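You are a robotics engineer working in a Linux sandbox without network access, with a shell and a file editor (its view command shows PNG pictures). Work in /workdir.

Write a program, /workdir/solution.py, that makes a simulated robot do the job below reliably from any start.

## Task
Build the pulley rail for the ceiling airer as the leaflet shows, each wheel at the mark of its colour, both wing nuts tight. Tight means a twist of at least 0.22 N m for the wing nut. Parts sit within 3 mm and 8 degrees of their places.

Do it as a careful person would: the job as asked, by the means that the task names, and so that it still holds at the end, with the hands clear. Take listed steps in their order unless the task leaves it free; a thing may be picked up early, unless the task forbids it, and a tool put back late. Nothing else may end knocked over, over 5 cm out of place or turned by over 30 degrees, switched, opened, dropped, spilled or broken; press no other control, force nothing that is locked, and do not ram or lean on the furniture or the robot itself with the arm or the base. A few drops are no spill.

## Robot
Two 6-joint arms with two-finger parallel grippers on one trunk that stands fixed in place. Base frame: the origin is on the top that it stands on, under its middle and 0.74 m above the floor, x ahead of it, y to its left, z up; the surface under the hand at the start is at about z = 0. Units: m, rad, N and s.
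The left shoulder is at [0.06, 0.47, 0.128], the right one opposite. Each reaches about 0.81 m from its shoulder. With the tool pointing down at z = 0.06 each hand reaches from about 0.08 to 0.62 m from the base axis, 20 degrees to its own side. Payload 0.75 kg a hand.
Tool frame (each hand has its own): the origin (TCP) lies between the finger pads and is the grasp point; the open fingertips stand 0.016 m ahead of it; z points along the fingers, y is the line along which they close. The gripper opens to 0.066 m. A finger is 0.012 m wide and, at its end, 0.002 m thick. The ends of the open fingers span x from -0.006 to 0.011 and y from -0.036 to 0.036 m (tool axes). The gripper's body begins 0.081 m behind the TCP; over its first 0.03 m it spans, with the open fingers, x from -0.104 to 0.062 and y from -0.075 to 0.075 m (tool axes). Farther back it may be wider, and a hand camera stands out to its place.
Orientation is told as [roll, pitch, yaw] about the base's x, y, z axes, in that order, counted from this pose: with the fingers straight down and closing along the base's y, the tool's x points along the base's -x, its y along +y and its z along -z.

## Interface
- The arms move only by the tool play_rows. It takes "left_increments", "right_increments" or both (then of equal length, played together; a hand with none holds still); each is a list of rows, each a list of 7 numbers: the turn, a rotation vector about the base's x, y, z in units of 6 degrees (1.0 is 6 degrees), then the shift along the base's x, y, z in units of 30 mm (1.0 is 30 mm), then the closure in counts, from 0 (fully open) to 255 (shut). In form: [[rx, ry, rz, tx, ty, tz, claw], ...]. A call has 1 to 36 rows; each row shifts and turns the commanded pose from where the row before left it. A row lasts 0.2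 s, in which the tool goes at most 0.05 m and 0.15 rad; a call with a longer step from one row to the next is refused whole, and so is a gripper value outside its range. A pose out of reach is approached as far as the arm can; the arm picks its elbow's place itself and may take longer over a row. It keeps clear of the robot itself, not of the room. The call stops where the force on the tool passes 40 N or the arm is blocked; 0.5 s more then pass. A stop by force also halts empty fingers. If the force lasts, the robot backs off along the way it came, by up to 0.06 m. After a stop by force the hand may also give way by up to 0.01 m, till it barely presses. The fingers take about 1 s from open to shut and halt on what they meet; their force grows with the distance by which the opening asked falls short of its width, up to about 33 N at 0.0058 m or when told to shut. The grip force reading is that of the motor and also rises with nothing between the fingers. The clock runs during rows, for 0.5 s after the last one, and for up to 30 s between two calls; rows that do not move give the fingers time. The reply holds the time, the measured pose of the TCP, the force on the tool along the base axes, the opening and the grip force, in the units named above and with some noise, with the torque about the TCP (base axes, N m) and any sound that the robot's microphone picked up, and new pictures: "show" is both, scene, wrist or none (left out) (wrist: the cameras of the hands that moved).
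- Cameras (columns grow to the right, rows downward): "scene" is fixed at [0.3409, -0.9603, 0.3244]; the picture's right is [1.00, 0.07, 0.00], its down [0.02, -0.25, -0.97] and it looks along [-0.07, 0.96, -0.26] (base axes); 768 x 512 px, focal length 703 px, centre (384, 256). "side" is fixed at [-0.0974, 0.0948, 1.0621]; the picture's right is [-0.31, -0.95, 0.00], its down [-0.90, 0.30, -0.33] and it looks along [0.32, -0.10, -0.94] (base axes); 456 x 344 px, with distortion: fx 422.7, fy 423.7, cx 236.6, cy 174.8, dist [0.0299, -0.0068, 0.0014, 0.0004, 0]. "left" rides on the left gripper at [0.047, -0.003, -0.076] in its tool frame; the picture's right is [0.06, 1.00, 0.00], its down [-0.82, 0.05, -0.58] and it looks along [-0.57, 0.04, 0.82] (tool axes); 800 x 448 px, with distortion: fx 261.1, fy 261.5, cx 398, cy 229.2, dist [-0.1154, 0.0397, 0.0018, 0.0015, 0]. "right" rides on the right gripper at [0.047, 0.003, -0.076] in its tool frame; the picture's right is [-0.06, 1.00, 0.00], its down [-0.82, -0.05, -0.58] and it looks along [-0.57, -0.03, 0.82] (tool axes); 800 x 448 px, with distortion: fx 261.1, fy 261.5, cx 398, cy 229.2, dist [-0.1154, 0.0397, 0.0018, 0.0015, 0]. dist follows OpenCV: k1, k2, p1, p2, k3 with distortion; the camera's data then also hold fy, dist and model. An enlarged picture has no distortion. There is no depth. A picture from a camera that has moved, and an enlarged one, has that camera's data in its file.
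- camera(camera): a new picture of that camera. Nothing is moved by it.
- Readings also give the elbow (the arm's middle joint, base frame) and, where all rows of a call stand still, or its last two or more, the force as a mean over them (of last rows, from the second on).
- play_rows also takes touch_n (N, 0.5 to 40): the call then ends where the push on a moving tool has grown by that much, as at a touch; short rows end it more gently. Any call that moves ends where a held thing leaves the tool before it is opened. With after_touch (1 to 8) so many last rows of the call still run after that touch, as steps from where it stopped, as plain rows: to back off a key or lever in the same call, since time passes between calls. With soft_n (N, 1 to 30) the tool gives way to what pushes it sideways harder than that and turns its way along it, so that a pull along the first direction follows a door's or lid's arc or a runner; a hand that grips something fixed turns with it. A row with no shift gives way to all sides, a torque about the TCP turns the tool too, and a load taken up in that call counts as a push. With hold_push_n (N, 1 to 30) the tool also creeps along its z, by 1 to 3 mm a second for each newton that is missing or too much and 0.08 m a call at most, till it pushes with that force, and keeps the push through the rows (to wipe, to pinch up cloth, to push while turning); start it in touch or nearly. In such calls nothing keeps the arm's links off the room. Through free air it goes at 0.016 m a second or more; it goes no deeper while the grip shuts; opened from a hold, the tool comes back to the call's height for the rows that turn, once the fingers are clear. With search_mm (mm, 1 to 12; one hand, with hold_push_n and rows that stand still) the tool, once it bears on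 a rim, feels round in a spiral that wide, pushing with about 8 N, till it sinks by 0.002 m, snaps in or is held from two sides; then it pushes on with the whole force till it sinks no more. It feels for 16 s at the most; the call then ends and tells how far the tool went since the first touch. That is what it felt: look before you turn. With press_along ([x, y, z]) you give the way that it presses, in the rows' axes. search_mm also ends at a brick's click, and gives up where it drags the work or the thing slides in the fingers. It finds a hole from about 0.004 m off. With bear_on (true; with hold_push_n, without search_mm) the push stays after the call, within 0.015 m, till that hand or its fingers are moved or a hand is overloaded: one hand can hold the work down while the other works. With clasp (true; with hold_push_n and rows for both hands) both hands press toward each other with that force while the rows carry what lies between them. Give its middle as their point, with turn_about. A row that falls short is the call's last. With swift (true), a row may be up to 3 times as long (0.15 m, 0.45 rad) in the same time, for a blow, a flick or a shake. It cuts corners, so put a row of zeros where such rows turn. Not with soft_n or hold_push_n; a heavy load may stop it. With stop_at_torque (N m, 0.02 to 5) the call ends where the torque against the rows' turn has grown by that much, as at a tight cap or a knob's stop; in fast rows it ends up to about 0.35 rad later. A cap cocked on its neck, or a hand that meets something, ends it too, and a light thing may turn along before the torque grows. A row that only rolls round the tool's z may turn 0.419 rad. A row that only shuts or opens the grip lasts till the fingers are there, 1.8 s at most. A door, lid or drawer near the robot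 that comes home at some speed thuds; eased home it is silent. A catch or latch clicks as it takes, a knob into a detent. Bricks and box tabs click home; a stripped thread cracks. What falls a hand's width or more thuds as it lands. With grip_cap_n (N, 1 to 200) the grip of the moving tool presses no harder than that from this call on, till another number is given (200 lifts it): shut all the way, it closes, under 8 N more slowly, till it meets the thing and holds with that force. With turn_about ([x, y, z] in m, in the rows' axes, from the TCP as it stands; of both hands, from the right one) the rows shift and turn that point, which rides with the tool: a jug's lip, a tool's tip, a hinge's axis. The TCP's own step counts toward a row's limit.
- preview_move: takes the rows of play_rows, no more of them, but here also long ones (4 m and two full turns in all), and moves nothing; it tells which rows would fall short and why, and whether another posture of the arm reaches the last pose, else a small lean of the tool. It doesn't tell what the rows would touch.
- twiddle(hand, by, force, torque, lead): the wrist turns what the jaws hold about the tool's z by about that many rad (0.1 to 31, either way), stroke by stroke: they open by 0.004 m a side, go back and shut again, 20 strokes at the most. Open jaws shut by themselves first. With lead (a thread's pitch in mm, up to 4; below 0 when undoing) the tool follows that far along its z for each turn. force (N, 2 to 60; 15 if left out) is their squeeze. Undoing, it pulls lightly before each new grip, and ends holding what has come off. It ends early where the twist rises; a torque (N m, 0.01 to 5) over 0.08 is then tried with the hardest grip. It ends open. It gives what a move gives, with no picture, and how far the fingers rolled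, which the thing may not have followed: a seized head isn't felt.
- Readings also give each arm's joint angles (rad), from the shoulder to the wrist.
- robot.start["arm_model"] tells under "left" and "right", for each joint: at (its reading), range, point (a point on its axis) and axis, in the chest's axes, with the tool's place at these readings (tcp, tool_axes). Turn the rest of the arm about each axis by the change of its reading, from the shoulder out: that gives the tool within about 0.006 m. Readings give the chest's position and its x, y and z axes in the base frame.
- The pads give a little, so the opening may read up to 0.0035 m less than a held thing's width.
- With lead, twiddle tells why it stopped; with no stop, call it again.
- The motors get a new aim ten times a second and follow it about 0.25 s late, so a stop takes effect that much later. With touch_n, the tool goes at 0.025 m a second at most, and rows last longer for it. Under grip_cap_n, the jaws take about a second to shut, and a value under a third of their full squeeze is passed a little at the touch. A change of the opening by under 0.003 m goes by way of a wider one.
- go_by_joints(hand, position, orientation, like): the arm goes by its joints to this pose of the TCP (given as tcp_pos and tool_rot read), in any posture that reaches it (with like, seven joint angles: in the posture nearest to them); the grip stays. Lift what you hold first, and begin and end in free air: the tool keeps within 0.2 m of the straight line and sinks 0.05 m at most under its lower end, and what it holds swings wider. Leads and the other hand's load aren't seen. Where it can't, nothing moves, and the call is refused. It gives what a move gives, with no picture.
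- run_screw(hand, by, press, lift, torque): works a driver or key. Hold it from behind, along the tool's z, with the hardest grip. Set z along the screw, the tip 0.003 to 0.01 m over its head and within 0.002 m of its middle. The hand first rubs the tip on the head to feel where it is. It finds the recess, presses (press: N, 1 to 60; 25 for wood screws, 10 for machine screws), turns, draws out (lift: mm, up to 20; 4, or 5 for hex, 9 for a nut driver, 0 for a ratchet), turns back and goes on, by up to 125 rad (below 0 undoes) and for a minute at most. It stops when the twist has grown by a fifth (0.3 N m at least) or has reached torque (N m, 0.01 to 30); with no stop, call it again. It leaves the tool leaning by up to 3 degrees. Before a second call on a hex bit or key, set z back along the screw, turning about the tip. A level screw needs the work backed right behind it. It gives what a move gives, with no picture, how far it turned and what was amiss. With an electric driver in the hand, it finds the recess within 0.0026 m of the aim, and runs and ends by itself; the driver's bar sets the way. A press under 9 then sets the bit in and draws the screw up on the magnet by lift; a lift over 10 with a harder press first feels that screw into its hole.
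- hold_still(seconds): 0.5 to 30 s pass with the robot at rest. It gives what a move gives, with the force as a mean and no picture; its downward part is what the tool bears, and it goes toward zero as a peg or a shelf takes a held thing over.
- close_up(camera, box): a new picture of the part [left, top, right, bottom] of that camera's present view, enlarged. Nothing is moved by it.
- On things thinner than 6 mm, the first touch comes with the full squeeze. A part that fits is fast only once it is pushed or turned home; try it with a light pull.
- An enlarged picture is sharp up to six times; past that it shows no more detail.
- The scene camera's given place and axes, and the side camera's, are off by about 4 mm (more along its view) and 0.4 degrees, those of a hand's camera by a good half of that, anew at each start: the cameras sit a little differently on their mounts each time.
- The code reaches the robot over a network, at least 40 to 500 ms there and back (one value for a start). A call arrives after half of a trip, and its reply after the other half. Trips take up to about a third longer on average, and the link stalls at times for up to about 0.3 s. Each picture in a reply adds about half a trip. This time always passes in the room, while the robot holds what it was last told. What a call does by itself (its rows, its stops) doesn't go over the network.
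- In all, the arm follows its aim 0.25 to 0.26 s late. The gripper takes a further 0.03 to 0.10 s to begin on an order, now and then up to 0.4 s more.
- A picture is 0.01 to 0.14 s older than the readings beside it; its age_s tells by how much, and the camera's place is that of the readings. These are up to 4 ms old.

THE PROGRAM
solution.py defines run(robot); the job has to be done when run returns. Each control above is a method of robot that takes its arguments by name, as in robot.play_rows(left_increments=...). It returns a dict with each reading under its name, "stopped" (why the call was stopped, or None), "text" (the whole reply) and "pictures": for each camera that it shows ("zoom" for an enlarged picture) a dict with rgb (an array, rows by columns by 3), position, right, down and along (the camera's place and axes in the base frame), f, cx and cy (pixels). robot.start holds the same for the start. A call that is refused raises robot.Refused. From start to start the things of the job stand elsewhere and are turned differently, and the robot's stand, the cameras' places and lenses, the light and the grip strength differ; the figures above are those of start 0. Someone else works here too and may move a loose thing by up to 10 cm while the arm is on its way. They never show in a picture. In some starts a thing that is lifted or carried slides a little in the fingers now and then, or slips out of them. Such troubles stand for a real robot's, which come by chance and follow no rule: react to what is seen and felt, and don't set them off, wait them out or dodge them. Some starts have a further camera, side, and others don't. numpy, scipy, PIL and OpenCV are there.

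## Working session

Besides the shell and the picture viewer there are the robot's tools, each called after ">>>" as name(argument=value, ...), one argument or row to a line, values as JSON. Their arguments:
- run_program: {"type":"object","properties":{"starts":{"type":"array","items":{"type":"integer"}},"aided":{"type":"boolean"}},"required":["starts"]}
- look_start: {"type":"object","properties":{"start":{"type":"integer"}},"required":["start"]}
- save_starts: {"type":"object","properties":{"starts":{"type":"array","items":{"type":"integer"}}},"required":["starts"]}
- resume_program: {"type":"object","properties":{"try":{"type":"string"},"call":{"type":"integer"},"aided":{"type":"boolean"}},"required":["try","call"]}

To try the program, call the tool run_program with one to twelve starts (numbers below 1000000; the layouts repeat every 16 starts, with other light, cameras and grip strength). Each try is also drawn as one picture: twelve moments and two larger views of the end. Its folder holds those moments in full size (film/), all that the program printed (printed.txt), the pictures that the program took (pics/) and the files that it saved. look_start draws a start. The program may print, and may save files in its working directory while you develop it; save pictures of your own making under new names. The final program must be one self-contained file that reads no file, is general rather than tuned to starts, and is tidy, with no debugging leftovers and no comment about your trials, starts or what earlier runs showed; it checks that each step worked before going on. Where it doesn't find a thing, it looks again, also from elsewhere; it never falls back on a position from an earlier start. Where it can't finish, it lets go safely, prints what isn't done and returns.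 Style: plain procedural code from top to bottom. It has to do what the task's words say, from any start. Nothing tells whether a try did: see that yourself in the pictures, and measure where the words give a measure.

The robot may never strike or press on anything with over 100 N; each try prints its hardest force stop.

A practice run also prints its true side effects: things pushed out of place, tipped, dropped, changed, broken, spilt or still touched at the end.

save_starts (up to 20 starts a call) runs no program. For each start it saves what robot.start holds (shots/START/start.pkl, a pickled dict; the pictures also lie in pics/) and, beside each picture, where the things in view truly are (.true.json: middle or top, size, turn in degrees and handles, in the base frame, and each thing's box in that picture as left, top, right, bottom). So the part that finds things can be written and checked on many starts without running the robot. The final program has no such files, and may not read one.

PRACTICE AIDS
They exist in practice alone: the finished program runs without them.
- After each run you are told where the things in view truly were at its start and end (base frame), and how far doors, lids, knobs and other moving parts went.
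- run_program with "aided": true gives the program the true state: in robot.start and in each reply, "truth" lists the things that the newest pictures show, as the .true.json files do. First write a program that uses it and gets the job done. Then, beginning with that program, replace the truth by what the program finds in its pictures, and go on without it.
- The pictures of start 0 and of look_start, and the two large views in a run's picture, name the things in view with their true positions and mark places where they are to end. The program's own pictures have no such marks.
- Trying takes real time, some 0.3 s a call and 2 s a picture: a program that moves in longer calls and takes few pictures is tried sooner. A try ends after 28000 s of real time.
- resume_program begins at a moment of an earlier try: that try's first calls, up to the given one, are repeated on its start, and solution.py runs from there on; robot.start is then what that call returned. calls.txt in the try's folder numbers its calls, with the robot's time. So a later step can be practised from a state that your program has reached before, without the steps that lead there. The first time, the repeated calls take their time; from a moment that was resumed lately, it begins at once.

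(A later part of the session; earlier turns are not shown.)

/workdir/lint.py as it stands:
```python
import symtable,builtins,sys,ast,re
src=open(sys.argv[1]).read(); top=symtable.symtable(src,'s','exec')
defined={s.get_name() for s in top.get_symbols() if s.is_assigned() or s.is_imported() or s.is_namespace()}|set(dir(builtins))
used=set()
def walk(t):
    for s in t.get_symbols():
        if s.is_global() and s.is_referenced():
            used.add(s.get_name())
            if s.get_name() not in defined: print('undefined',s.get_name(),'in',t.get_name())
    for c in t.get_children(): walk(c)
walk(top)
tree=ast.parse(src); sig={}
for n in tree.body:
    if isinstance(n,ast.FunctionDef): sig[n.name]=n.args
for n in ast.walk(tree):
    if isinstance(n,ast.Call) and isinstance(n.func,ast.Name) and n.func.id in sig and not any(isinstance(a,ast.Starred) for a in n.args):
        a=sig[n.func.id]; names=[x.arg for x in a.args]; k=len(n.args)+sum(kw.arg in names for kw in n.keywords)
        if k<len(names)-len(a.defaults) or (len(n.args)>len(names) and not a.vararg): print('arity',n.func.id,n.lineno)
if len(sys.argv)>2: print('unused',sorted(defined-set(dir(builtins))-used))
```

View /workdir/tmp/a.png

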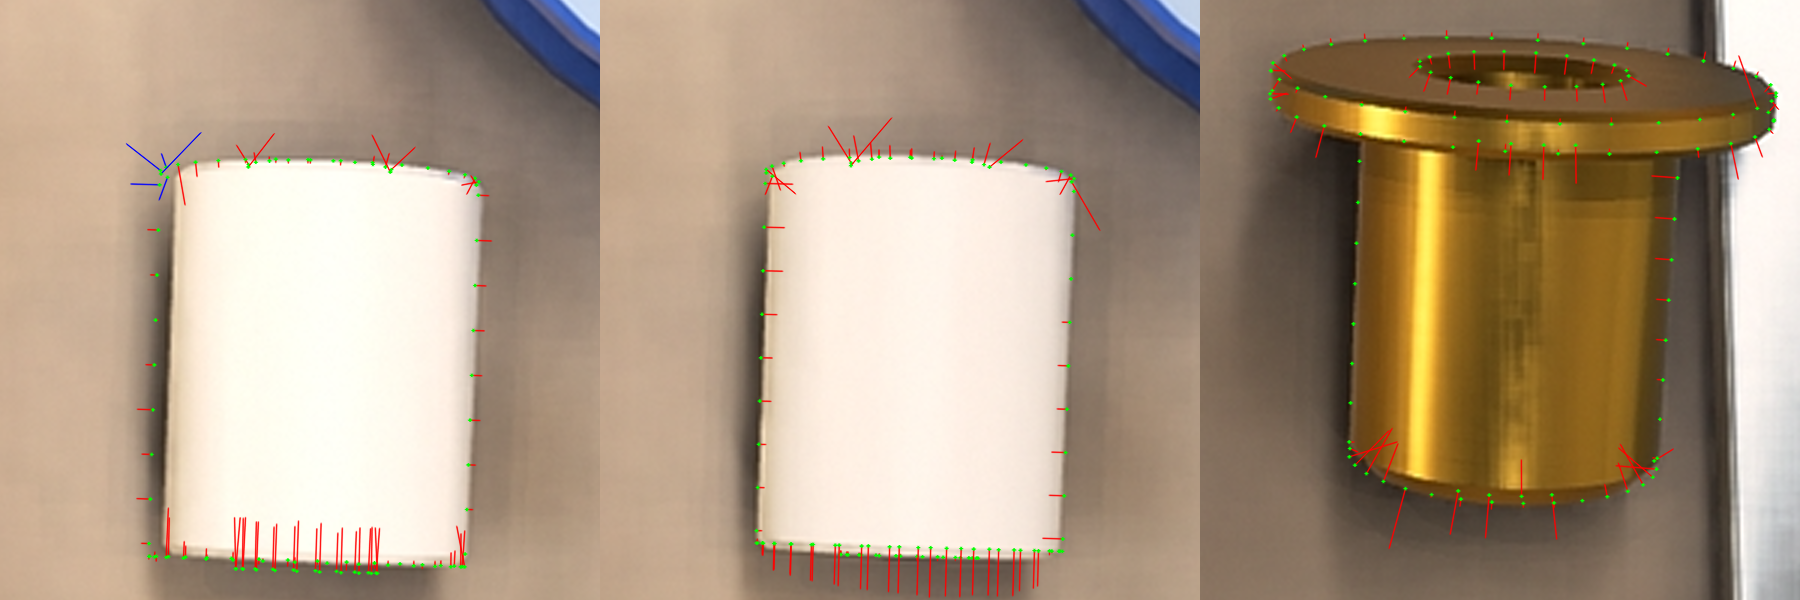

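```bash
cd /workdir; ls; wc -l src/*; cat final.sh build.sh
```

```text
__pycache__
ba.py
base.py
build.sh
ctx.py
dev.py
ds.py
e60.py
e61.py
e62.py
e63.py
e64.py
e65.py
ed.py
exp.py
exp_survey.py
final.sh
fit0.py
ins.py
jl.py
k.py
lay.py
lg.py
lint.py
matplotlib_free.py
mont.py
pics
rec.py
runs
shots
solution.py
src
st.py
start0
t1.py
t10.py
t11.py
t12.py
t13.py
t14.py
t15.py
t16.py
t17.py
t18.py
t2.py
t20.py
t21.py
t22.py
t23.py
t24.py
t25.py
t26.py
t27.py
t3.py
t30.py
t31.py
t32.py
t33.py
t34.py
t35.py
t4.py
t40.py
t41.py
t42.py
t43.py
t44.py
t45.py
t46.py
t47.py
t48.py
t49.py
t5.py
t50.py
t51.py
t52.py
t53.py
t54.py
t55.py
t6.py
t7.py
t8.py
t9.py
tmp
tr.py
v.py
x1.py
x10.py
x2.py
x3.py
x4.py
x5.py
x6.py
x7.py
x8.py
x9.py
   80 src/a_head.py
   77 src/b_geom.py
   78 src/c_arm.py
  153 src/d_fit.py
  156 src/e_shapes.py
  177 src/f_move.py
   93 src/g_calib.py
  115 src/h_see.py
  184 src/i_world.py
  241 src/j_plan.py
  208 src/k_look.py
  269 src/l_steps.py
  101 src/m_nuts.py
  129 src/z_run.py
 2061 total
#!/bin/bash
cd /workdir
cat src/[a-y]_*.py src/z_run.py | grep -v '#D$' | python3 -c "
import sys,re
s=sys.stdin.read()
s=re.sub(r'\n+(# -{20,})',r'\n\n\n\1',s); s=re.sub(r'\n+(def |class )',lambda m:'\n\n\n'+m.group(1),s)
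s=re.sub(r'(\n#[^\n]*)\n\n\n(def )',r'\1\n\n\2',s)
open('solution.py','w').write(s.strip()+'\n')"
python3 -m py_compile solution.py
python3 lint.py solution.py u
awk 'length>120{print FILENAME": "FNR": "length}' solution.py
wc -l solution.py
#!/bin/bash
cd /workdir
cat src/[a-y]_*.py rec.py src/z_run.py $1 > solution.py
python3 -m py_compile solution.py
python3 lint.py solution.py
```

```bash
cd /workdir; cat src/a_head.py src/b_geom.py src/c_arm.py src/d_fit.py
```

```text
"""Builds the pulley rail of the ceiling airer."""
import re
from contextlib import suppress
from functools import partial
from itertools import permutations

import cv2
import numpy as np
from scipy.optimize import nnls
from scipy.spatial.transform import Rotation

cv2.setNumThreads(1)

# The rail's own frame: x along it, the marks on the -y side, origin on the table amid the axles.
RAIL_TOP, STUD_TOP, AXLE_TOP, PIN_TOP, BUSH_TOP = 0.005, 0.0406, 0.030, 0.0217, 0.0229
STUDS = [(-0.145, 0.0), (0.145, 0.0)]
AXLES = [(-0.096, 0.0), (-0.032, 0.0), (0.032, 0.0), (0.096, 0.0)]
PINS = [(-0.064, 0.022), (0.0, 0.022), (0.064, 0.022)]
PLATE_THICK, PLATE_HOLE = 0.004, 0.0047
PARTS = {
    'spacer': dict(radius=0.00997, height=0.018, bore=0.0044, chamfer=0.0008),
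    'roller': dict(radius=0.00674, height=0.017, bore=0.00275, chamfer=0.0008),
    'bush': dict(radius=0.00696, height=0.0179, bore=0.00426),
    'wheel': dict(radius=0.022, height=0.014, bore=0.0073, chamfer=0.0008),
    'washer': dict(radius=0.012, height=0.004, bore=0.00435, chamfer=0.00055),
    'nut': dict(radius=0.0195, height=0.020, bore=0.00454),
    'plate': dict(radius=0.026, height=0.004, bore=0.0047),
}
HUB_RADIUS, HUB_HEIGHT, FLANGE_RADIUS = 0.0083, 0.0103, 0.01093
WING = np.array([(6.56, 10.3), (11.05, 19.0), (16.75, 20.0), (18.3, 18.45), (19.45, 13.2), (8.8, 0)]) / 1000
FAINT_EDGE = 0.12
UPPER_ARM, ARM_BEND, FOREARM, HAND = 0.30594, 0.1974, 0.300, 0.1998
TURN_UNIT, SHIFT_UNIT, FULL_GAP = np.radians(6), 0.03, 0.066
# For each joint: how far friction lets it trail, how far before its goal it is stopped for the last approach (rad),
# and how stiff it is (N m per rad).
FRICTION = np.array([0.006, 0.012, 0.007, 0.003, 0.005, 0.005])
SHORT_OF = np.array([0.006, 0, 0, 0, 0, 0.012])
STIFFNESS = np.array([45, 220, 170, 70, 40, 10])
# A fingertip in the tool's frame, y counted from its pad: near corner, outer corner, a point up its back,
# far corner, a point up its far edge.
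FINGER = np.array([[8.6, 0, 14.4], [8.6, 1.6, 14.4], [11.04, 7.43, 1.66], [-0.9, -0.25, 13.4],
                   [-16.6, 4.16, -31.8]]) / 1000
PLATE_REST, PLATE_SEAT, WASHER_SEAT, NUT_SEAT = 0.012, 0.023, 0.027, 0.031
COLOURS = ('red', 'yellow', 'green', 'blue')
# How a thing shows from above, as mean and spread: width, length (mm, less what a slanting view adds),
# fill of its box, brightness, redness, yellowness.
LOOKS = {
    'red': ((48, 3), (47, 4), (0.79, 0.06), (-0.3, 0.3), (0.58, 0.25), (-0.09, 0.1)),
    'yellow': ((48, 3), (47, 4), (0.79, 0.06), (-0.05, 0.3), (-0.02, 0.08), (0.58, 0.28)),
    'green': ((48, 3), (47, 4), (0.79, 0.06), (-0.3, 0.3), (-0.62, 0.22), (0.27, 0.18)),
    'blue': ((48, 3), (47, 4), (0.79, 0.06), (-0.15, 0.3), (-0.35, 0.16), (-0.52, 0.2)),
    'bush': ((22, 3), (22, 5), (0.75, 0.07), (-0.5, 0.4), (0.11, 0.1), (0.5, 0.22)),
    'roller': ((13.5, 2.5), (11, 6), (0.77, 0.1), (0.15, 0.3), (-0.09, 0.04), (-0.11, 0.05)),
    'spacer': ((21, 2), (22, 4), (0.8, 0.05), (-0.82, 0.2), (-0.09, 0.04), (-0.13, 0.04)),
    'nut': ((19, 4.5), (32, 7), (0.6, 0.07), (-0.35, 0.2), (-0.08, 0.04), (-0.1, 0.04)),
    'washer': ((27, 3.5), (21, 5), (0.77, 0.07), (-0.2, 0.25), (0.34, 0.11), (0.12, 0.07)),
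}
MAP_CORNER, MAP_CELL, MAP_SIZE = np.array([-0.1, -0.8]), 0.005, (180, 300)
# A thing whose likeness to a part is less than this is taken for one only after a close look.
SURE = 0.2
PAD = np.array([0.0035, 0, 0.009])
GRIP_HEIGHT = {'spacer': 0.012, 'roller': 0.0115, 'bush': 0.012, 'wheel': 0.0085, 'washer': 0.0058, 'nut': 0.0072,
               'plate': 0.0035, 'lying spacer': 0.009, 'lying roller': 0.007, 'lying bush': 0.0075,
               'upturned bush': 0.015, 'lying nut': 0.007, 'upturned nut': 0.006}
GRIP_WIDTH = {'spacer': 0.020, 'roller': 0.0135, 'bush': 0.014, 'wheel': 0.044, 'washer': 0.024, 'nut': 0.0166,
              'plate': 0.052, 'lying spacer': 0.020, 'lying roller': 0.0135, 'lying bush': 0.014,
              'upturned bush': 0.0215, 'lying nut': 0.0385, 'upturned nut': 0.0385}
# How a small part may lie after a fall: its lean, the place on its axis where it is gripped, and the lean from which
# it rights itself.
FALLEN = {'lying spacer': (1.571, 0.009, 0.55), 'lying roller': (1.571, 0.0085, 0.35), 'lying bush': (1.815, 0.012, 0.8),
          'upturned bush': (3.142, 0.001, 0.8), 'lying nut': (1.571, 0.014, 0.62), 'upturned nut': (2.18, 0.014, 0.62)}
TILTS = (0, 0.17, 0.33, 0.46, 0.6, 0.75, -0.17, -0.33)
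RIGHTING_TILTS = (0.9, 0.75, 0.6, 0.35, 0.1, -0.1, -0.35, -0.52, -0.68)
TRAVEL_HEIGHT, PEG_HEIGHT, COLLISION = 0.085, 0.014, 20
# The twist asked for is counted beyond the wrist's friction, with a margin over the 0.22 N m that the task names.
ROLL_END, NUT_CLEAR, TIGHT_TWIST = 2.7, 0.052, 0.33


class Setback(Exception):
    """A step that did not work."""

# ---------------------------------------------------------------- poses and cameras

def pose(turn=(0, 0, 0), shift=(0, 0, 0)):
    T = np.eye(4)
    T[:3, :3] = Rotation.from_rotvec(np.asarray(turn, float)).as_matrix()
    T[:3, 3] = shift
    return T


def inv(T):
    out = np.eye(4)
    out[:3, :3] = T[:3, :3].T
    out[:3, 3] = -T[:3, :3].T @ T[:3, 3]
    return out


def apply(T, points):
    return np.asarray(points, float) @ T[:3, :3].T + T[:3, 3]


def rotvec(T):
    return Rotation.from_matrix(T[:3, :3]).as_rotvec()


def step_between(A, B):
    """Turn and shift, in A's axes, that lead from pose A to pose B."""
    D = inv(A) @ B
    return np.r_[rotvec(D), D[:3, 3]]


def stepped(T, x):
    return T @ pose(x[:3], x[3:6])


def wrap(angle, period=2 * np.pi):
    return (angle + period / 2) % period - period / 2


def yaw_of(T):
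    return np.arctan2(T[1, 0], T[0, 0])


def camera_pose(pic):
    u, _, v = np.linalg.svd(np.array([pic['right'], pic['down'], pic['along']], float).T)
    T = pose(shift=pic['position'])
    T[:3, :3] = u @ v
    return T


def distort(pic, x, y):
    k1, k2, p1, p2, k3 = pic['dist']
    r = x * x + y * y
    s = 1 + r * (k1 + r * (k2 + r * k3))
    return x * s + 2 * p1 * x * y + p2 * (r + 2 * x * x), y * s + p1 * (r + 2 * y * y) + 2 * p2 * x * y


def project(pic, points):
    """Pixel places of points given in the camera's axes."""
    z = np.maximum(points[..., 2], 1e-3)
    x, y = np.clip(points[..., 0] / z, -4, 4), np.clip(points[..., 1] / z, -4, 4)
    if 'dist' in pic:
        x, y = distort(pic, x, y)
    return np.stack([pic['f'] * x + pic['cx'] - 0.5, pic.get('fy', pic['f']) * y + pic['cy'] - 0.5], -1)


def rays(pic, pixels):
    """Directions, in the camera's axes, that pixels look along."""
    pixels = np.asarray(pixels, float)
    xd = (pixels[..., 0] + 0.5 - pic['cx']) / pic['f']
    yd = (pixels[..., 1] + 0.5 - pic['cy']) / pic.get('fy', pic['f'])
    x, y = xd, yd
    if 'dist' in pic:
        for _ in range(25):
            u, v = distort(pic, x, y)
            x, y = x + 0.6 * (xd - u), y + 0.6 * (yd - v)
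    return np.stack([x, y, np.ones_like(x)], -1)

# ---------------------------------------------------------------- the arms' geometry
# Joint angles are counted alike for both arms: waist, shoulder, elbow, forearm roll, wrist, tool roll.

def tool_pose(reading, hand):
    T = pose(shift=reading[hand + '_tcp_pos'])
    T[:3, :3] = Rotation.from_euler('xyz', reading[hand + '_tool_rot']).as_matrix() @ np.diag([-1.0, 1.0, -1.0])
    return T


def about(axis, angle):
    c, s = np.cos(angle), np.sin(angle)
    i, j = (axis + 1) % 3, (axis + 2) % 3
    T = np.eye(4)
    T[i, i], T[i, j], T[j, i], T[j, j] = c, -s, s, c
    return T


def hand_pose(place, yaw, tilt=0.0):
    """The tool pointing down at a place; a tilt above 0 points it ahead, the way the camera looks."""
    T = about(2, yaw) @ about(1, np.pi - tilt)
    T[:3, 3] = place
    return T


def forward(arm, q):
    T = about(2, q[0]) @ about(1, q[1])
    elbow = arm['shoulder'] + T[:3, :3] @ (UPPER_ARM * np.array([np.sin(ARM_BEND), 0, np.cos(ARM_BEND)]))
    T = T @ about(1, q[2])
    wrist = elbow + FOREARM * T[:3, 2]
    T = T @ about(2, q[3]) @ about(1, q[4]) @ about(2, q[5])
    T[:3, 3] = wrist + HAND * T[:3, 2]
    return T


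def joints(arm, T):
    """The joint angles, elbow up, that bring the tool to a pose or as near as they can."""
    w = T[:3, 3] - HAND * T[:3, 2] - arm['shoulder']
    waist, lean = np.arctan2(w[1], w[0]), np.arctan2(np.hypot(w[0], w[1]), w[2])
    d = min(np.linalg.norm(w), UPPER_ARM + FOREARM - 1e-6)
    upper = lean - np.arccos((UPPER_ARM ** 2 + d * d - FOREARM ** 2) / (2 * UPPER_ARM * d))
    fore = lean + np.arccos((FOREARM ** 2 + d * d - UPPER_ARM ** 2) / (2 * FOREARM * d))
    M = (about(2, waist) @ about(1, fore))[:3, :3].T @ T[:3, :3]
    return np.array([waist, upper - ARM_BEND, fore - upper + ARM_BEND, np.arctan2(M[1, 2], M[0, 2]),
                     np.arccos(np.clip(M[2, 2], -1, 1)), np.arctan2(M[2, 1], -M[2, 0])])


# An arm's errors: six joint offsets, the shift of its base, the turn and the shift of its camera on the tool.

def true_tool(arm, read, errors=None):
    errors = arm['errors'] if errors is None else errors
    return pose(shift=errors[6:9]) @ forward(arm, joints(arm, read) + errors[:6])


def as_read(arm, T):
    """What the readings show when the tool truly stands at T."""
    return forward(arm, joints(arm, pose(shift=-arm['errors'][6:9]) @ T) - arm['errors'][:6])


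def true_mount(arm, errors=None):
    errors = arm['errors'] if errors is None else errors
    return pose(errors[9:12], errors[12:15]) @ arm['mount']


def true_camera(arm, pic, errors=None):
    return true_tool(arm, pic['read'], errors) @ true_mount(arm, errors)


def where(arm):
    return true_tool(arm, arm['read'])


def make_arm(start, hand):
    read = tool_pose(start, hand)
    return dict(hand=hand, side=1 if hand == 'left' else -1, read=read, aim=read, sag=np.zeros(6), claw=0.0,
                gap=start[hand + '_finger_gap'], errors=np.zeros(15), holds=None, unsure=False,
                shoulder=np.add(start['chest position'], start['arm_model'][hand]['point'][1]),
                lens=start['pictures'][hand], mount=inv(read) @ camera_pose(start['pictures'][hand]))

# ---------------------------------------------------------------- fitting outlines to pictures
# An outline is an array of edge samples: point (3), direction of the edge (3), weight.

def line(a, b, n, weight=1.0):
    a, b = np.array(a, float), np.array(b, float)
    along = (np.arange(n)[:, None] + 0.5) / n
    return np.c_[a + (b - a) * along, np.tile((b - a) / np.linalg.norm(b - a), (n, 1)), np.full(n, weight)]


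def arc(centre, radius, n, middle=0.0, half=np.pi, weight=1.0):
    a = middle + half * (2 * (np.arange(n) + 0.5) / n - 1)
    c, s, zero = np.cos(a), np.sin(a), np.zeros(n)
    return np.c_[np.add(centre, radius * np.c_[c, s, zero]), -s, c, zero, zero + weight]


def flanks(x, y, radius, z0, z1, eye, n, weight=1.0):
    """The two straight silhouette lines of an upright cylinder."""
    toward = np.arctan2(eye[1] - y, eye[0] - x)
    half = np.arccos(radius / max(np.hypot(eye[0] - x, eye[1] - y), radius))
    feet = [(x + radius * np.cos(a), y + radius * np.sin(a)) for a in (toward - half, toward + half)]
    return np.vstack([line((*foot, z0), (*foot, z1), n, weight) for foot in feet])


def unhidden(samples, eye, cylinders):
    """The samples that no upright cylinder (x, y, radius, z0, z1) hides from the eye."""
    keep = np.ones(len(samples), bool)
    d = eye - samples[:, :3]
    flat, up = np.maximum((d[:, :2] ** 2).sum(1), 1e-12), np.where(np.abs(d[:, 2]) < 1e-6, 1e-6, d[:, 2])
    for x, y, radius, z0, z1 in cylinders:
        t0, t1 = np.sort([np.clip((z - samples[:, 2]) / up, 0, 1) for z in (z0, z1)], axis=0)
        q = samples[:, :2] - (x, y)
        t = np.clip(-(q * d[:, :2]).sum(1) / flat, t0, t1)
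        keep &= (t1 <= t0 + 1e-4) | (np.linalg.norm(q + t[:, None] * d[:, :2], axis=1) > radius)
    return samples[keep]


def softened(pic):
    """Brightness and two colour differences, on a scale where grain is about even."""
    if 'soft' not in pic:
        root = np.sqrt(pic['rgb'].astype(np.float32) + 4)
        mix = np.array([[1 / 3, 1 / 3, 1 / 3], [0.9, 0, -0.9], [-0.5, 1, -0.5]], np.float32)
        pic['soft'] = cv2.GaussianBlur(cv2.transform(root, mix), (0, 0), 0.7 if 'dist' in pic else 1.0)
    return pic['soft']


def in_picture(pic, T, samples, blind):
    """The samples that are in sight, with their pixel places and edge normals."""
    points = apply(T, samples[:, :3])
    uv = project(pic, points)
    rows, cols = pic['rgb'].shape[:2]
    ok = (points[:, 2] > 0.02) & (uv.min(1) > 3) & (uv[:, 0] < cols - 4) & (uv[:, 1] < rows - 4)
    if blind is not None:
        ok[ok] = ~blind[uv[ok, 1].round().astype(int), uv[ok, 0].round().astype(int)]
    samples, uv = samples[ok], uv[ok]
    t = project(pic, apply(T, samples[:, :3] + 1e-5 * samples[:, 3:6])) - uv
    t /= np.linalg.norm(t, axis=1)[:, None] + 1e-12
    return samples, uv, np.c_[-t[:, 1], t[:, 0]]


def nearest_edges(pic, uv, normals, reach):
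    """For each sample, how far along its normal the likeliest edge lies, and that edge's strength."""
    s = np.arange(-np.ceil(reach) - 1, np.ceil(reach) + 1.01, 0.5)
    profile = 0
    for aside in (-1.5, 0, 1.5):
        q = (uv + aside * normals[:, ::-1] * (1, -1))[:, None] + s[None, :, None] * normals[:, None]
        q = q.astype(np.float32)
        profile = profile + cv2.remap(softened(pic), q[..., 0], q[..., 1], cv2.INTER_LINEAR,
                                      borderMode=cv2.BORDER_REPLICATE) / 3
    slope = np.linalg.norm(profile[:, 2:] - profile[:, :-2], axis=2)
    left, mid, right = slope[:, :-2], slope[:, 1:-1], slope[:, 2:]
    s = s[2:-2]
    merit = ((mid >= left) & (mid > right)) * mid ** 0.7 * np.exp(-0.5 * (s / (0.8 * reach)) ** 2)
    i, k = np.arange(len(uv)), merit.argmax(1)
    a, b, c = left[i, k], mid[i, k], right[i, k]
    offset = s[k] + np.clip(0.25 * (a - c) / np.minimum(a - 2 * b + c, -1e-9), -0.5, 0.5)
    return offset, np.where(merit[i, k] > 0, b, 0.0)


def refine(pic, outline, T, prior, sigma, reaches, blind=None):
    """Pulls a pose (thing in camera) onto the picture's edges.

    Returns the pose, the share of the outline that lies on edges, and the fit's information matrix."""
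    information, share = np.zeros((6, 6)), 0.0
    spring = np.diag(1 / np.asarray(sigma, float) ** 2)
    for reach in reaches:
        samples, uv, normals = in_picture(pic, T, outline(inv(T)[:3, 3]), blind)
        if len(samples) < 12:
            return T, 0.0, np.zeros((6, 6))
        offset, strength = nearest_edges(pic, uv, normals, reach)
        J = np.stack([((project(pic, apply(stepped(T, d), samples[:, :3])) - uv) * normals).sum(1) * 1e6
                      for d in np.eye(6) * 1e-6], 1)
        trust = samples[:, 6] * strength ** 2 / (strength ** 2 + FAINT_EDGE ** 2)
        scale = max(reach / 3, 0.6)
        x = np.zeros(6)
        for _ in range(4):
            w = trust / (1 + ((offset - J @ x) / scale) ** 2) / (2 * scale) ** 2
            information = J.T @ (w[:, None] * J)
            x = np.linalg.solve(information + spring, J.T @ (w * offset) - spring @ step_between(prior, T))
        T = stepped(T, x)
        share = (trust * np.exp(-0.5 * ((offset - J @ x) / 0.9) ** 2)).sum() / samples[:, 6].sum()
    return T, share, information


def edge_maps(pic, shrink):
    """Edge strength in eight directions, on a coarser grid."""
    if ('maps', shrink) not in pic:
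        small = cv2.resize(softened(pic), None, fx=1 / shrink, fy=1 / shrink, interpolation=cv2.INTER_AREA)
        gx, gy = (cv2.Sobel(small, cv2.CV_32F, a, b) / 8 for a, b in ((1, 0), (0, 1)))
        xx, xy, yy = (gx * gx).sum(2), (gx * gy).sum(2), (gy * gy).sum(2)
        strength = np.sqrt(xx + yy)
        strength /= strength + 0.25
        angle = np.arctan2(2 * xy, xx - yy)
        maps = [strength * np.maximum(np.cos(angle - k * np.pi / 4), 0) ** 2 for k in range(8)]
        pic['maps', shrink] = [cv2.GaussianBlur(m.astype(np.float32), (0, 0), 0.7) for m in maps]
    return pic['maps', shrink]


def best_shifts(pic, outline, guesses, span, blind=None, keep=3):
    """Slides each guessed pose up to span (m) across the view and returns the best matches."""
    found = []
    for T in guesses:
        samples, uv, normals = in_picture(pic, T, outline(inv(T)[:3, 3]), blind)
        if len(samples) < 12:
            continue
        middle = apply(T, samples[:, :3]).mean(0)
        shrink = 1 if pic['f'] / middle[2] < 3000 else 2 if pic['f'] / middle[2] < 9000 else 3
        n = int(span * pic['f'] / middle[2] / shrink) + 2
        maps = [cv2.copyMakeBorder(m, n, n + 1, n, n + 1, cv2.BORDER_CONSTANT) for m in edge_maps(pic, shrink)]
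        bins = np.round(np.arctan2(normals[:, 1], normals[:, 0]) / (np.pi / 8)).astype(int) % 8
        cells = np.round((uv + 0.5) / shrink - 0.5).astype(int)
        score = np.zeros((2 * n + 1, 2 * n + 1), np.float32)
        for (u, v), k, w in zip(cells, bins, samples[:, 6].astype(np.float32)):
            score += w * maps[k][v:v + 2 * n + 1, u:u + 2 * n + 1]
        v, u = np.unravel_index(score.argmax(), score.shape)
        moved = rays(pic, project(pic, middle) + shrink * np.array([u - n, v - n])) * middle[2]
        found.append((score.max() / samples[:, 6].sum(), pose(shift=moved - middle) @ T))
    return [T for _, T in sorted(found, key=lambda item: -item[0])[:keep]]


def locate(pic, outline, guess, sigma, span, depth, blind=None, turns=((0, 0, 0),), reaches=(5, 4, 3, 2, 2)):
    """Finds a thing within span (m) across and depth (m) along the line of sight from a guess."""
    pic, sight = dict(pic), guess[:3, 3] / np.linalg.norm(guess[:3, 3])
    count = int(np.ceil(depth / (0.025 * np.linalg.norm(guess[:3, 3]))))
    guesses = [pose(shift=sight * d) @ guess @ pose(turn)
               for d in np.linspace(-depth, depth, 2 * count + 1) for turn in turns]
    best = (guess, 0.0, np.zeros((6, 6)))
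    for T in best_shifts(pic, outline, guesses, span, blind):
        prior = guess @ about(2, yaw_of(inv(guess) @ T)) if sigma[2] > 1 else guess
        fit = refine(pic, outline, T, prior, sigma, reaches, blind)
        if fit[1] > best[1]:
            best = fit
    return best
```

```bash
cd /workdir; cat src/e_shapes.py src/f_move.py src/g_calib.py
```

```text
# ---------------------------------------------------------------- what the parts look like
# Each outline is given in the part's own frame: origin under its middle, z up.

def round_outline(kind, eye):
    """Edges of a spacer, roller, washer, bush or wheel as seen from the eye."""
    part = PARTS[kind]
    R, H, bore = part['radius'], part['height'], part['bore']
    near = np.arctan2(eye[1], eye[0])
    far = near + np.pi
    if kind == 'bush':
        return np.vstack([
            arc((0, 0, H - 0.001), R, 20, far, 1.0), arc((0, 0, 0.0004), FLANGE_RADIUS, 28, near, 1.5),
            flanks(0, 0, R, 0.008, H - 0.001, eye, 5, 0.6), arc((0, 0, H - 0.001), R, 12, near, 1.2, 0.6),
            arc((0, 0, H), R - 0.001, 24, weight=0.3), arc((0, 0, H), bore, 32, weight=0.6),
            arc((0, 0, 0.002), R, 12, near, 1.2, 0.6)])
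    edges = [arc((0, 0, H - 0.0004), R, 26, far, 1.45), arc((0, 0, 0.0004), R, 24, near, 1.25),
             arc((0, 0, H - 0.0002), R - 0.0002, 16, near, 1.2, 0.3),
             arc((0, 0, H - part['chamfer']), bore, 24, weight=0.5),
             arc((0, 0, H), bore + part['chamfer'], 24, weight=0.4)]
    if kind == 'wheel':
        edges += [arc((0, 0, H), 0.019, 16, near, 1.45, 0.5), arc((0, 0, H), 0.013, 16, far, 1.45, 0.5)]
    elif kind != 'washer':
        edges += [flanks(0, 0, R, 0.001, H - 0.001, eye, 8)]
    return np.vstack(edges)


def flattened(points, eye):
    """Where points show to an eye that looks at the origin, on a scale of hundredths of a radian."""
    axes = np.linalg.svd([eye])[2]
    seen = (points[:, :3] - eye) @ axes.T
    return (100 * seen[:, 1:] / np.abs(seen[:, :1])).astype(np.float32)


def wing_rims(eye):
    """The corners of the silhouettes of a nut's wings, which stand along x."""
    wings = [np.array([(s * x, y, z) for x, z in WING for y in (-0.0015, 0.0015)]) for s in (1, -1)]
    return [corners[cv2.convexHull(flattened(corners, eye), returnPoints=False)[:, 0]] for corners in wings]


def wing_edges(rims, weight):
    edges = np.vstack([line(a, b, 1 + int(np.linalg.norm(b - a) / 0.0018), weight)
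                       for rim in rims for a, b in zip(rim, np.roll(rim, -1, 0))])
    return edges[(np.abs(edges[:, 0]) > HUB_RADIUS + 0.0005) | (edges[:, 2] > HUB_HEIGHT + 0.001)]


def nut_outline(eye):
    """The rims of a wing nut's hub and the silhouettes of its wings."""
    top, rims = (0, 0, HUB_HEIGHT), wing_rims(eye)
    hub = np.vstack([arc(top, HUB_RADIUS - 0.00033, 48), arc(top, PARTS['nut']['bore'], 32),
                     arc((0, 0, 0.0004), HUB_RADIUS, 16, np.arctan2(eye[1], eye[0]), 1.25, 0.5)])
    for rim in rims:
        rim = flattened(rim, eye)
        hub = hub[[cv2.pointPolygonTest(rim, point.tolist(), True) < -0.25 for point in flattened(hub, eye)]]
    return np.vstack([hub, unhidden(wing_edges(rims, 0.8), eye, [(0, 0, HUB_RADIUS - 0.0003, 0, HUB_HEIGHT - 0.0003)])])


def drums_of(kind):
    """The cylinders (radius, z0, z1) that make up a small part."""
    R, H = (HUB_RADIUS, HUB_HEIGHT) if kind == 'nut' else (PARTS[kind]['radius'], PARTS[kind]['height'])
    return [(FLANGE_RADIUS, 0, 0.002), (R, 0.0016, H)] if kind == 'bush' else [(R, 0, H)]


def all_edges(kind, eye):
    """Edges of a small part for an eye on any side of it, hidden ones included."""
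    drums = drums_of(kind)
    edges = [arc((0, 0, z), PARTS[kind]['bore'] + 0.0003, 20, weight=0.5) for z in (0, drums[-1][2])]
    for R, z0, z1 in drums:
        edges += [arc((0, 0, z), R, 32) for z in (z0 + 0.0004, z1 - 0.0004)]
        edges.append(flanks(0, 0, R, z0, z1, eye, 1 + int((z1 - z0) / 0.002)))
    return np.vstack(edges + [wing_edges(wing_rims(eye), 1.5)] * (kind == 'nut'))


def leaning(kind, lean):
    """The pose of a fallen part that leans on the table toward -x, with the place of the grip over the origin."""
    T = about(1, -lean) @ about(2, np.pi / 2) @ pose(shift=(0, 0, -FALLEN[kind][1]))
    return raised(T, -apply(T, all_edges(upright(kind), T[0, :3])[:, :3])[:, 2].min())


def fallen_outline(kind, T, eye):
    """Edges of a small part that lies at the pose T."""
    eye = apply(inv(T), eye)
    solids = [(0, 0, R - 0.0003, z0 + 0.0007, z1 - 0.0007) for R, z0, z1 in drums_of(kind)]
    edges = unhidden(all_edges(kind, eye), eye, solids)
    return np.c_[apply(T, edges[:, :3]), edges[:, 3:6] @ T[:3, :3].T, edges[:, 6]]


def slab_outline(length, sides, z, eye, counts):
    """The four upper edges of a flat bar; an edge whose side face shows is a less sure one."""
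    edges = []
    for s, y in zip((-1, 1), sides):
        edges.append(line((0.002 - length / 2, y, z), (length / 2 - 0.002, y, z), counts[0],
                          0.4 if s * eye[1] > s * y else 1.0))
        edges.append(line((s * length / 2, sides[0] + 0.002, z), (s * length / 2, sides[1] - 0.002, z), counts[1],
                          0.4 if s * eye[0] > length / 2 else 1.0))
    return edges


def rail_outline(eye, fitted=()):
    """Edges of the rail with the parts (kind, x, y, z) that sit on it."""
    edges = slab_outline(0.3596, (-0.02775, 0.0315), RAIL_TOP, eye, (90, 16))
    edges += [arc((s * 0.169, 0, RAIL_TOP), 0.0037, 14) for s in (1, -1)]
    for x, _ in AXLES:
        edges += [line((x - 0.009, y, RAIL_TOP), (x + 0.009, y, RAIL_TOP), 8) for y in (-0.02495, -0.0152)]
        edges += [line((x + s, -0.023, RAIL_TOP), (x + s, -0.017, RAIL_TOP), 5) for s in (-0.011, 0.011)]
    solids = []
    for places, radius, top in ((STUDS, 0.00393, 0.0375), (AXLES, 0.00395, 0.0287), (PINS, 0.00246, 0.0196)):
        for x, y in places:
            near = np.arctan2(eye[1] - y, eye[0] - x)
            edges += [flanks(x, y, radius, RAIL_TOP + 0.001, top - 0.001, eye, 8, 0.8),
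                      arc((x, y, top), radius, 8, near + np.pi, 1.2, 0.7),
                      arc((x, y, RAIL_TOP), radius, 8, near, 1.2, 0.8)]
            solids.append((x, y, radius - 0.0002, RAIL_TOP + 0.0002, top - 0.0002))
    for kind, x, y, z in fitted:
        part = PARTS[kind]
        edges.append(round_outline(kind, eye - (x, y, z))[::2] + (x, y, z, 0, 0, 0, 0))
        solids.append((x, y, part['radius'] - 0.0012, z + 0.001, z + part['height'] - 0.0012))
        if kind == 'bush':
            solids.append((x, y, 0.0105, z, z + 0.002))
    return unhidden(np.vstack(edges), eye, solids)


def stud_outline(eye):
    """The end of a stud that stands out over a washer; origin on the table under it."""
    return np.vstack([arc((0, 0, STUD_TOP), 0.00305, 32), flanks(0, 0, 0.00393, NUT_SEAT + 0.0005, 0.0375, eye, 10)])


def plate_outline(eye, seated=False):
    edges = slab_outline(0.32, (-0.026, 0.026), PLATE_THICK, eye, (80, 16))
    edges += [arc((x, 0, PLATE_THICK), PLATE_HOLE, 16) for x, _ in (AXLES if seated else AXLES + STUDS)]
    return unhidden(np.vstack(edges), eye, [(x, y, 0.0036, PLATE_THICK, 0.007) for x, y in AXLES if seated])


def finger_outline(gap):
    """The edges of both fingertips, in the tool's frame."""
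    edges = []
    for s in (1, -1):
        near, outer, knuckle, far, root = (FINGER + (0, gap / 2, 0)) * (1, s, 1)
        edges += [line(near, far, 8), line(outer, knuckle, 24), line(far, root, 24), line(near, outer, 2)]
    return np.vstack(edges)


def behind_fingers(arm, pic, margin=3):
    """The pixels that the gripper hides."""
    blind = np.zeros(pic['rgb'].shape[:2], np.uint8)
    near, outer, knuckle, far, root = FINGER
    knuckle, root = outer + 2.9 * (knuckle - outer), far + 1.7 * (root - far)
    rim = np.array([root + (0, 0.13, 0), root, far, near, outer, knuckle, knuckle + (0, 0.15, 0)])
    for s in (1, -1):
        corners = (rim + (0, pic['gap'] / 2, 0)) * (1, s, 1)
        points = np.vstack([np.linspace(a, b, 12) for a, b in zip(corners, corners[1:])])
        cv2.fillPoly(blind, [project(pic, apply(inv(true_mount(arm)), points)).round().astype(np.int32)], 1)
    if pic.get('load') is not None:
        points = apply(inv(true_mount(arm)), pic['load'])
        cv2.fillConvexPoly(blind, cv2.convexHull(project(pic, points[points[:, 2] > 0.015]).astype(np.int32)), 1)
    return cv2.dilate(blind, np.ones((2 * margin + 1,) * 2, np.uint8)) > 0

# ---------------------------------------------------------------- moving
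# 'aim' is the commanded pose, 'sag' how far the joints' commands lie from their readings, friction aside.

def take_readings(job, reply):
    for hand, arm in job['arms'].items():
        arm['read'], arm['gap'] = tool_pose(reply, hand), reply[hand + '_finger_gap']


def aim_after_stop(arm, before, after, why):
    if 'measured' in why:
        return arm['read']
    shift, turn = (after - before)[:3, 3], rotvec(after @ inv(before))
    aim = after.copy()
    if turn @ turn > 1e-6:
        aim[:3, :3] = (pose(turn * (turn @ rotvec(arm['read'] @ inv(after))) / (turn @ turn)) @ after)[:3, :3]
    if shift @ shift > 1e-10:
        aim[:3, 3] += shift * (shift @ (arm['read'] - after)[:3, 3]) / (shift @ shift)
    return aim


def rows_of(chain, claw):
    return [np.r_[rotvec(b @ inv(a)) / TURN_UNIT, (b - a)[:3, 3] / SHIFT_UNIT, claw].tolist()
            for a, b in zip(chain, chain[1:])]


def play(job, arm, aims, **options):
    """Commands one pose a row, and returns the last reply."""
    for first in range(0, len(aims), 36):
        chain = [arm['aim']] + aims[first:first + 36]
        rows = rows_of(chain, arm['claw'])
        reply = job['robot'].play_rows(**{arm['hand'] + '_increments': rows}, **options)
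        take_readings(job, reply)
        arm['aim'] = chain[-1]
        if reply['stopped']:
            row = re.search(r'row (\d+)', reply['stopped'])
            k = min(int(row.group(1)), len(rows)) if row else len(rows)
            arm['aim'] = aim_after_stop(arm, chain[k - 1], chain[k], reply['stopped'])
            arm['unsure'] = True
            break
    if arm['holds']:
        job['held_at'] = arm['read'][:2, 3]
        if not grips(arm, arm['holds']['kind']):
            raise Setback('the %s slipped out of the fingers' % release(arm)['kind'])
    return reply


def grips(arm, kind):
    return abs(arm['gap'] - GRIP_WIDTH[family(kind)] + 0.001) < 0.0035


def release(arm):
    """Notes that the hand is empty again, and returns what it held."""
    held, arm['holds'] = arm['holds'], None
    if held['kind'] == 'plate':
        arm['sag'] = held['sag']
    return held


def between(arm, A, B, step=0.04, least=1):
    """Poses on a straight line from A to B, turning the way that the joints allow."""
    qa, qb = joints(arm, A), joints(arm, B)
    n = max(least, int(np.ceil(np.linalg.norm((B - A)[:3, 3]) / step)))
    while True:
        poses = [forward(arm, qa + (qb - qa) * k / n) for k in range(1, n)] + [B]
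        for k, T in enumerate(poses[:-1], 1):
            T[:3, 3] = (A + (B - A) * k / n)[:3, 3]
        if all(np.linalg.norm(rotvec(b @ inv(a))) < 0.14 for a, b in zip([A] + poses, poses)):
            return poses
        n += 1 + n // 8


def aim_for(arm, T, offset=0.0):
    return forward(arm, joints(arm, as_read(arm, T)) + arm['sag'] + offset)


def route(arm, aims, step=0.04):
    return [T for a, b in zip([arm['aim']] + aims, aims) for T in between(arm, a, b, step)]


def move(job, arm, poses, rest=0, **options):
    aims = route(arm, [aim_for(arm, T) for T in poses])
    return play(job, arm, aims + aims[-1:] * rest, **options)


def raised(T, height):
    return pose(shift=(0, 0, height)) @ T


def arrive(job, arm, poses):
    """Follows poses so that at the last one every joint comes from the side that it keeps while the tool goes down."""
    sides = np.where(joints(arm, raised(poses[-1], -0.02)) > joints(arm, poses[-1]), 1, -1)
    sides[:2] = -sides[3], 1
    wound, end = (aim_for(arm, poses[-1], sides * (k * FRICTION - SHORT_OF)) for k in (-2.5, 1))
    aims = route(arm, [aim_for(arm, T) for T in poses[:-1]] + [wound])
    if play(job, arm, aims + [wound] * 2 + between(arm, wound, end, least=5) + [end])['stopped']:
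        raise Setback('the %s arm was stopped on its way' % arm['hand'])
    arm['sides'], arm['sag'] = sides, joints(arm, end) - joints(arm, arm['read']) - sides * FRICTION


def off_goal(T, goal, hold, lever):
    """How far a tool at T leaves a part from its goal; height and lean count little, yaw as at the end of a lever."""
    return np.r_[(goal - T @ hold)[:3, 3] * (1, 1, 0.2), rotvec(goal @ inv(T @ hold)) * (0.03, 0.03, lever)]


def lower(job, arm, hold, goal, lever=0.01, step=0.004, **options):
    """Brings a part's place in the tool down to a goal, no joint turning back; tells whether it met something."""
    start, change = joints(arm, arm['read']), np.zeros(6)
    for _ in range(3):
        probes = start + arm['sides'] * (change + np.vstack([np.zeros(6), np.eye(6) * 1e-5]))
        misses = np.stack([off_goal(true_tool(arm, forward(arm, q)), goal, hold, lever) for q in probes], 1)
        J = (misses[:, :1] - misses[:, 1:]) * 1e5
        change = nnls(J, misses[:, 0] + J @ change)[0]
    end = forward(arm, joints(arm, arm['aim']) + arm['sides'] * change)
    aims = between(arm, arm['aim'], end, step, 3)
    return bool(play(job, arm, aims + [end], **options)['stopped'])


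def settle(job, arm, hold, goal, tolerance, lever=0.01):
    """Comes down in short steps until a part's place in the tool is right over a goal, and near it."""
    for attempt in range(4):
        if attempt:
            arrive(job, arm, [raised(goal, 0.014) @ inv(hold)])
        for height in (0.007, 0.0035, 0.002, 0.001):
            if lower(job, arm, hold, raised(goal, height), lever, touch_n=8):
                job['trace'].append('touched')  #D
                rise(job, arm, 0.02)
                break
            miss = off_goal(where(arm), goal, hold, lever)
            size, lean = np.linalg.norm(miss[[0, 1, 5]]), np.linalg.norm(miss[3:5]) / 0.03
            job['trace'].append('%.1f/%.0f/%.1f' % (size * 1e3, -miss[2] * 5e3, np.degrees(lean)))  #D
            if lean > 0.025 or miss[2] > 0.0002:
                break
            if height < 0.005 and size < tolerance * (1 + 0.3 * attempt):
                return True
        job['trace'].append('|')  #D
    return False


def poised(arm, height):
    """The joints' commands at which the arm bears on nothing and is just about to move up (or down) by a height."""
    q = joints(arm, arm['read'])
    return q + arm['sag'] + FRICTION * np.tanh((joints(arm, raised(arm['read'], height)) - q) / 0.004)


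def rise(job, arm, height, step=0.01):
    """Goes straight up, or down for a height below 0."""
    start = forward(arm, poised(arm, 0.02 * np.sign(height)))
    play(job, arm, between(arm, arm['aim'], start) + between(arm, start, raised(start, height), step))
    if arm['unsure'] and height > 0:
        rebase(job, arm, arm['aim'])


def rock(job, arm, force, sway):
    """Presses straight down with a force while the wrist sways in a spiral, out to an angle and back."""
    q = joints(arm, arm['read'])
    levers = np.array([(forward(arm, q + d) - forward(arm, q))[2, 3] for d in np.eye(6) * 1e-5]) * 1e5
    pressed = q + arm['sag'] - FRICTION * np.tanh(levers / 0.1) - force * levers / STIFFNESS
    aims = [forward(arm, pressed + sway * np.sin(k * np.pi / 20) * np.array([0, 0, 0, np.cos(k), np.sin(k), 0]))
            for k in range(21 if sway else 1)]
    play(job, arm, between(arm, arm['aim'], aims[0], least=2) + aims)


def set_gap(job, arm, gap, **options):
    arm['claw'] = float(np.clip(255 * (1 - gap / FULL_GAP), 0, 255))
    return play(job, arm, [arm['aim']], **options)


def rebase(job, arm, T):
    """Goes to a pose by the joints, so that the commanded pose is known exactly; if that is refused, it stays."""
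    angles = Rotation.from_matrix(T[:3, :3] @ np.diag([-1.0, 1.0, -1.0])).as_euler('xyz')
    try:
        reply = job['robot'].go_by_joints(hand=arm['hand'], position=T[:3, 3].tolist(), orientation=angles.tolist())
    except job['robot'].Refused:
        return
    take_readings(job, reply)
    arm['aim'], arm['unsure'] = T, False

# ---------------------------------------------------------------- learning the arms' errors
# One filter holds both arms' errors and the places (x, y, yaw) of the rail and of the plate on its rest.

SLOTS = {'left': slice(0, 15), 'right': slice(15, 30), 'rail': slice(30, 33), 'plate': slice(33, 36)}


def start_filter(job):
    spread = [0.04] * 6 + [0.003] * 3 + [0.003] * 3 + [0.0022] * 3
    job['state'], job['covariance'] = np.zeros(36), np.diag(np.square(spread * 2 + [0.1] * 6))
    for hand, arm in job['arms'].items():
        arm['errors'] = job['state'][SLOTS[hand]]


def plate_is_on(job):
    return any(seat[0] == 'plate' for seat in job['fitted'])


def bar_level(job, name):
    return 0.0 if name == 'rail' else PLATE_SEAT if plate_is_on(job) else PLATE_REST


def bar_pose(job, name, state=None):
    x, y, yaw = (job['state'] if state is None else state)[SLOTS[name]]
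    return pose((0, 0, yaw), (x, y, bar_level(job, name)))


def loosen(job, name, shift, turn):
    """Allows for a bar having been pushed."""
    job['covariance'][SLOTS[name], SLOTS[name]] += np.diag(np.square([shift, shift, turn]))


def tie(job, name, other):
    """Has one bar lie right over or under the other, within the play of the plate's holes."""
    state, P, a, b = job['state'], job['covariance'], SLOTS[name], SLOTS[other]
    state[a] = state[b] + (0, 0, np.pi * round((state[a][2] - state[b][2]) / np.pi))
    P[a] = P[b]
    P[:, a] = P[:, b]
    loosen(job, name, 0.0005, 0.003)


def with_slack(information, spread, T=np.eye(4)):
    """Weakens a fit by an unknown small turn and shift, taken about the pose T in the thing's frame."""
    G = np.zeros((6, 6))
    G[:3, :3] = G[3:, 3:] = T[:3, :3]
    G[3:, :3] = np.cross(T[:3, 3], T[:3, :3].T).T
    G = G * spread
    return information - information @ G @ np.linalg.solve(np.eye(6) + G.T @ information @ G, G.T @ information)


def learn(job, predict, seen, information):
    """Corrects the filter by a pose that was seen; False if that pose is far from what the filter allows."""
    state, P = job['state'].copy(), job['covariance']
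    values, vectors = np.linalg.eigh(information)
    root = (vectors * np.sqrt(np.maximum(values, 0))).T
    for _ in range(2):
        miss = root @ step_between(seen, predict(state))
        J = np.stack([root @ step_between(seen, predict(state + d)) - miss for d in np.eye(36) * 1e-6], 1) * 1e6
        S = J @ P @ J.T + np.eye(6)
        gain, surprise = np.linalg.solve(S, J @ P).T, J @ (state - job['state']) - miss
        state = job['state'] + gain @ surprise
    job['trace'].append('m%.0f' % (surprise @ np.linalg.solve(S, surprise)))  #D
    if surprise @ np.linalg.solve(S, surprise) > 60:
        return False
    job['state'][:], job['covariance'] = state, P - gain @ S @ gain.T
    return True


def in_camera(arm, pic, place, state):
    return inv(true_camera(arm, pic, state[SLOTS[arm['hand']]])) @ place(state)


def expected(job, arm, pic, place):
    """Where in the camera a thing at place(state) should lie, and how unsure that is."""
    guess = in_camera(arm, pic, place, job['state'])
    J = np.stack([step_between(guess, in_camera(arm, pic, place, job['state'] + d)) for d in np.eye(36) * 1e-6], 1)
    return guess, np.sqrt(np.maximum(np.diag(J @ job['covariance'] @ J.T), 0)) * 1e6


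def learn_from(job, arm, pic, seen, information, place):
    """The same for a thing on the table, whose pose is place(state)."""
    information = with_slack(information / (8 if 'dist' in pic else 3), [0.002] * 3 + [0.0004] * 3,
                             inv(seen) @ inv(true_mount(arm)))
    return learn(job, partial(in_camera, arm, pic, place), seen, information)


def learn_fingers(job, arm, pic):
    seen, share, information = locate(pic, lambda eye: finger_outline(pic['gap']), inv(true_mount(arm)),
                                      [0.006] * 3 + [0.005] * 3, 0.008, 0.006)
    if share > 0.6:
        learn(job, lambda state: inv(true_mount(arm, state[SLOTS[arm['hand']]])), seen,
              with_slack(information / 3, [0.001] * 3 + [0.0002] * 3))
    return share > 0.6
```

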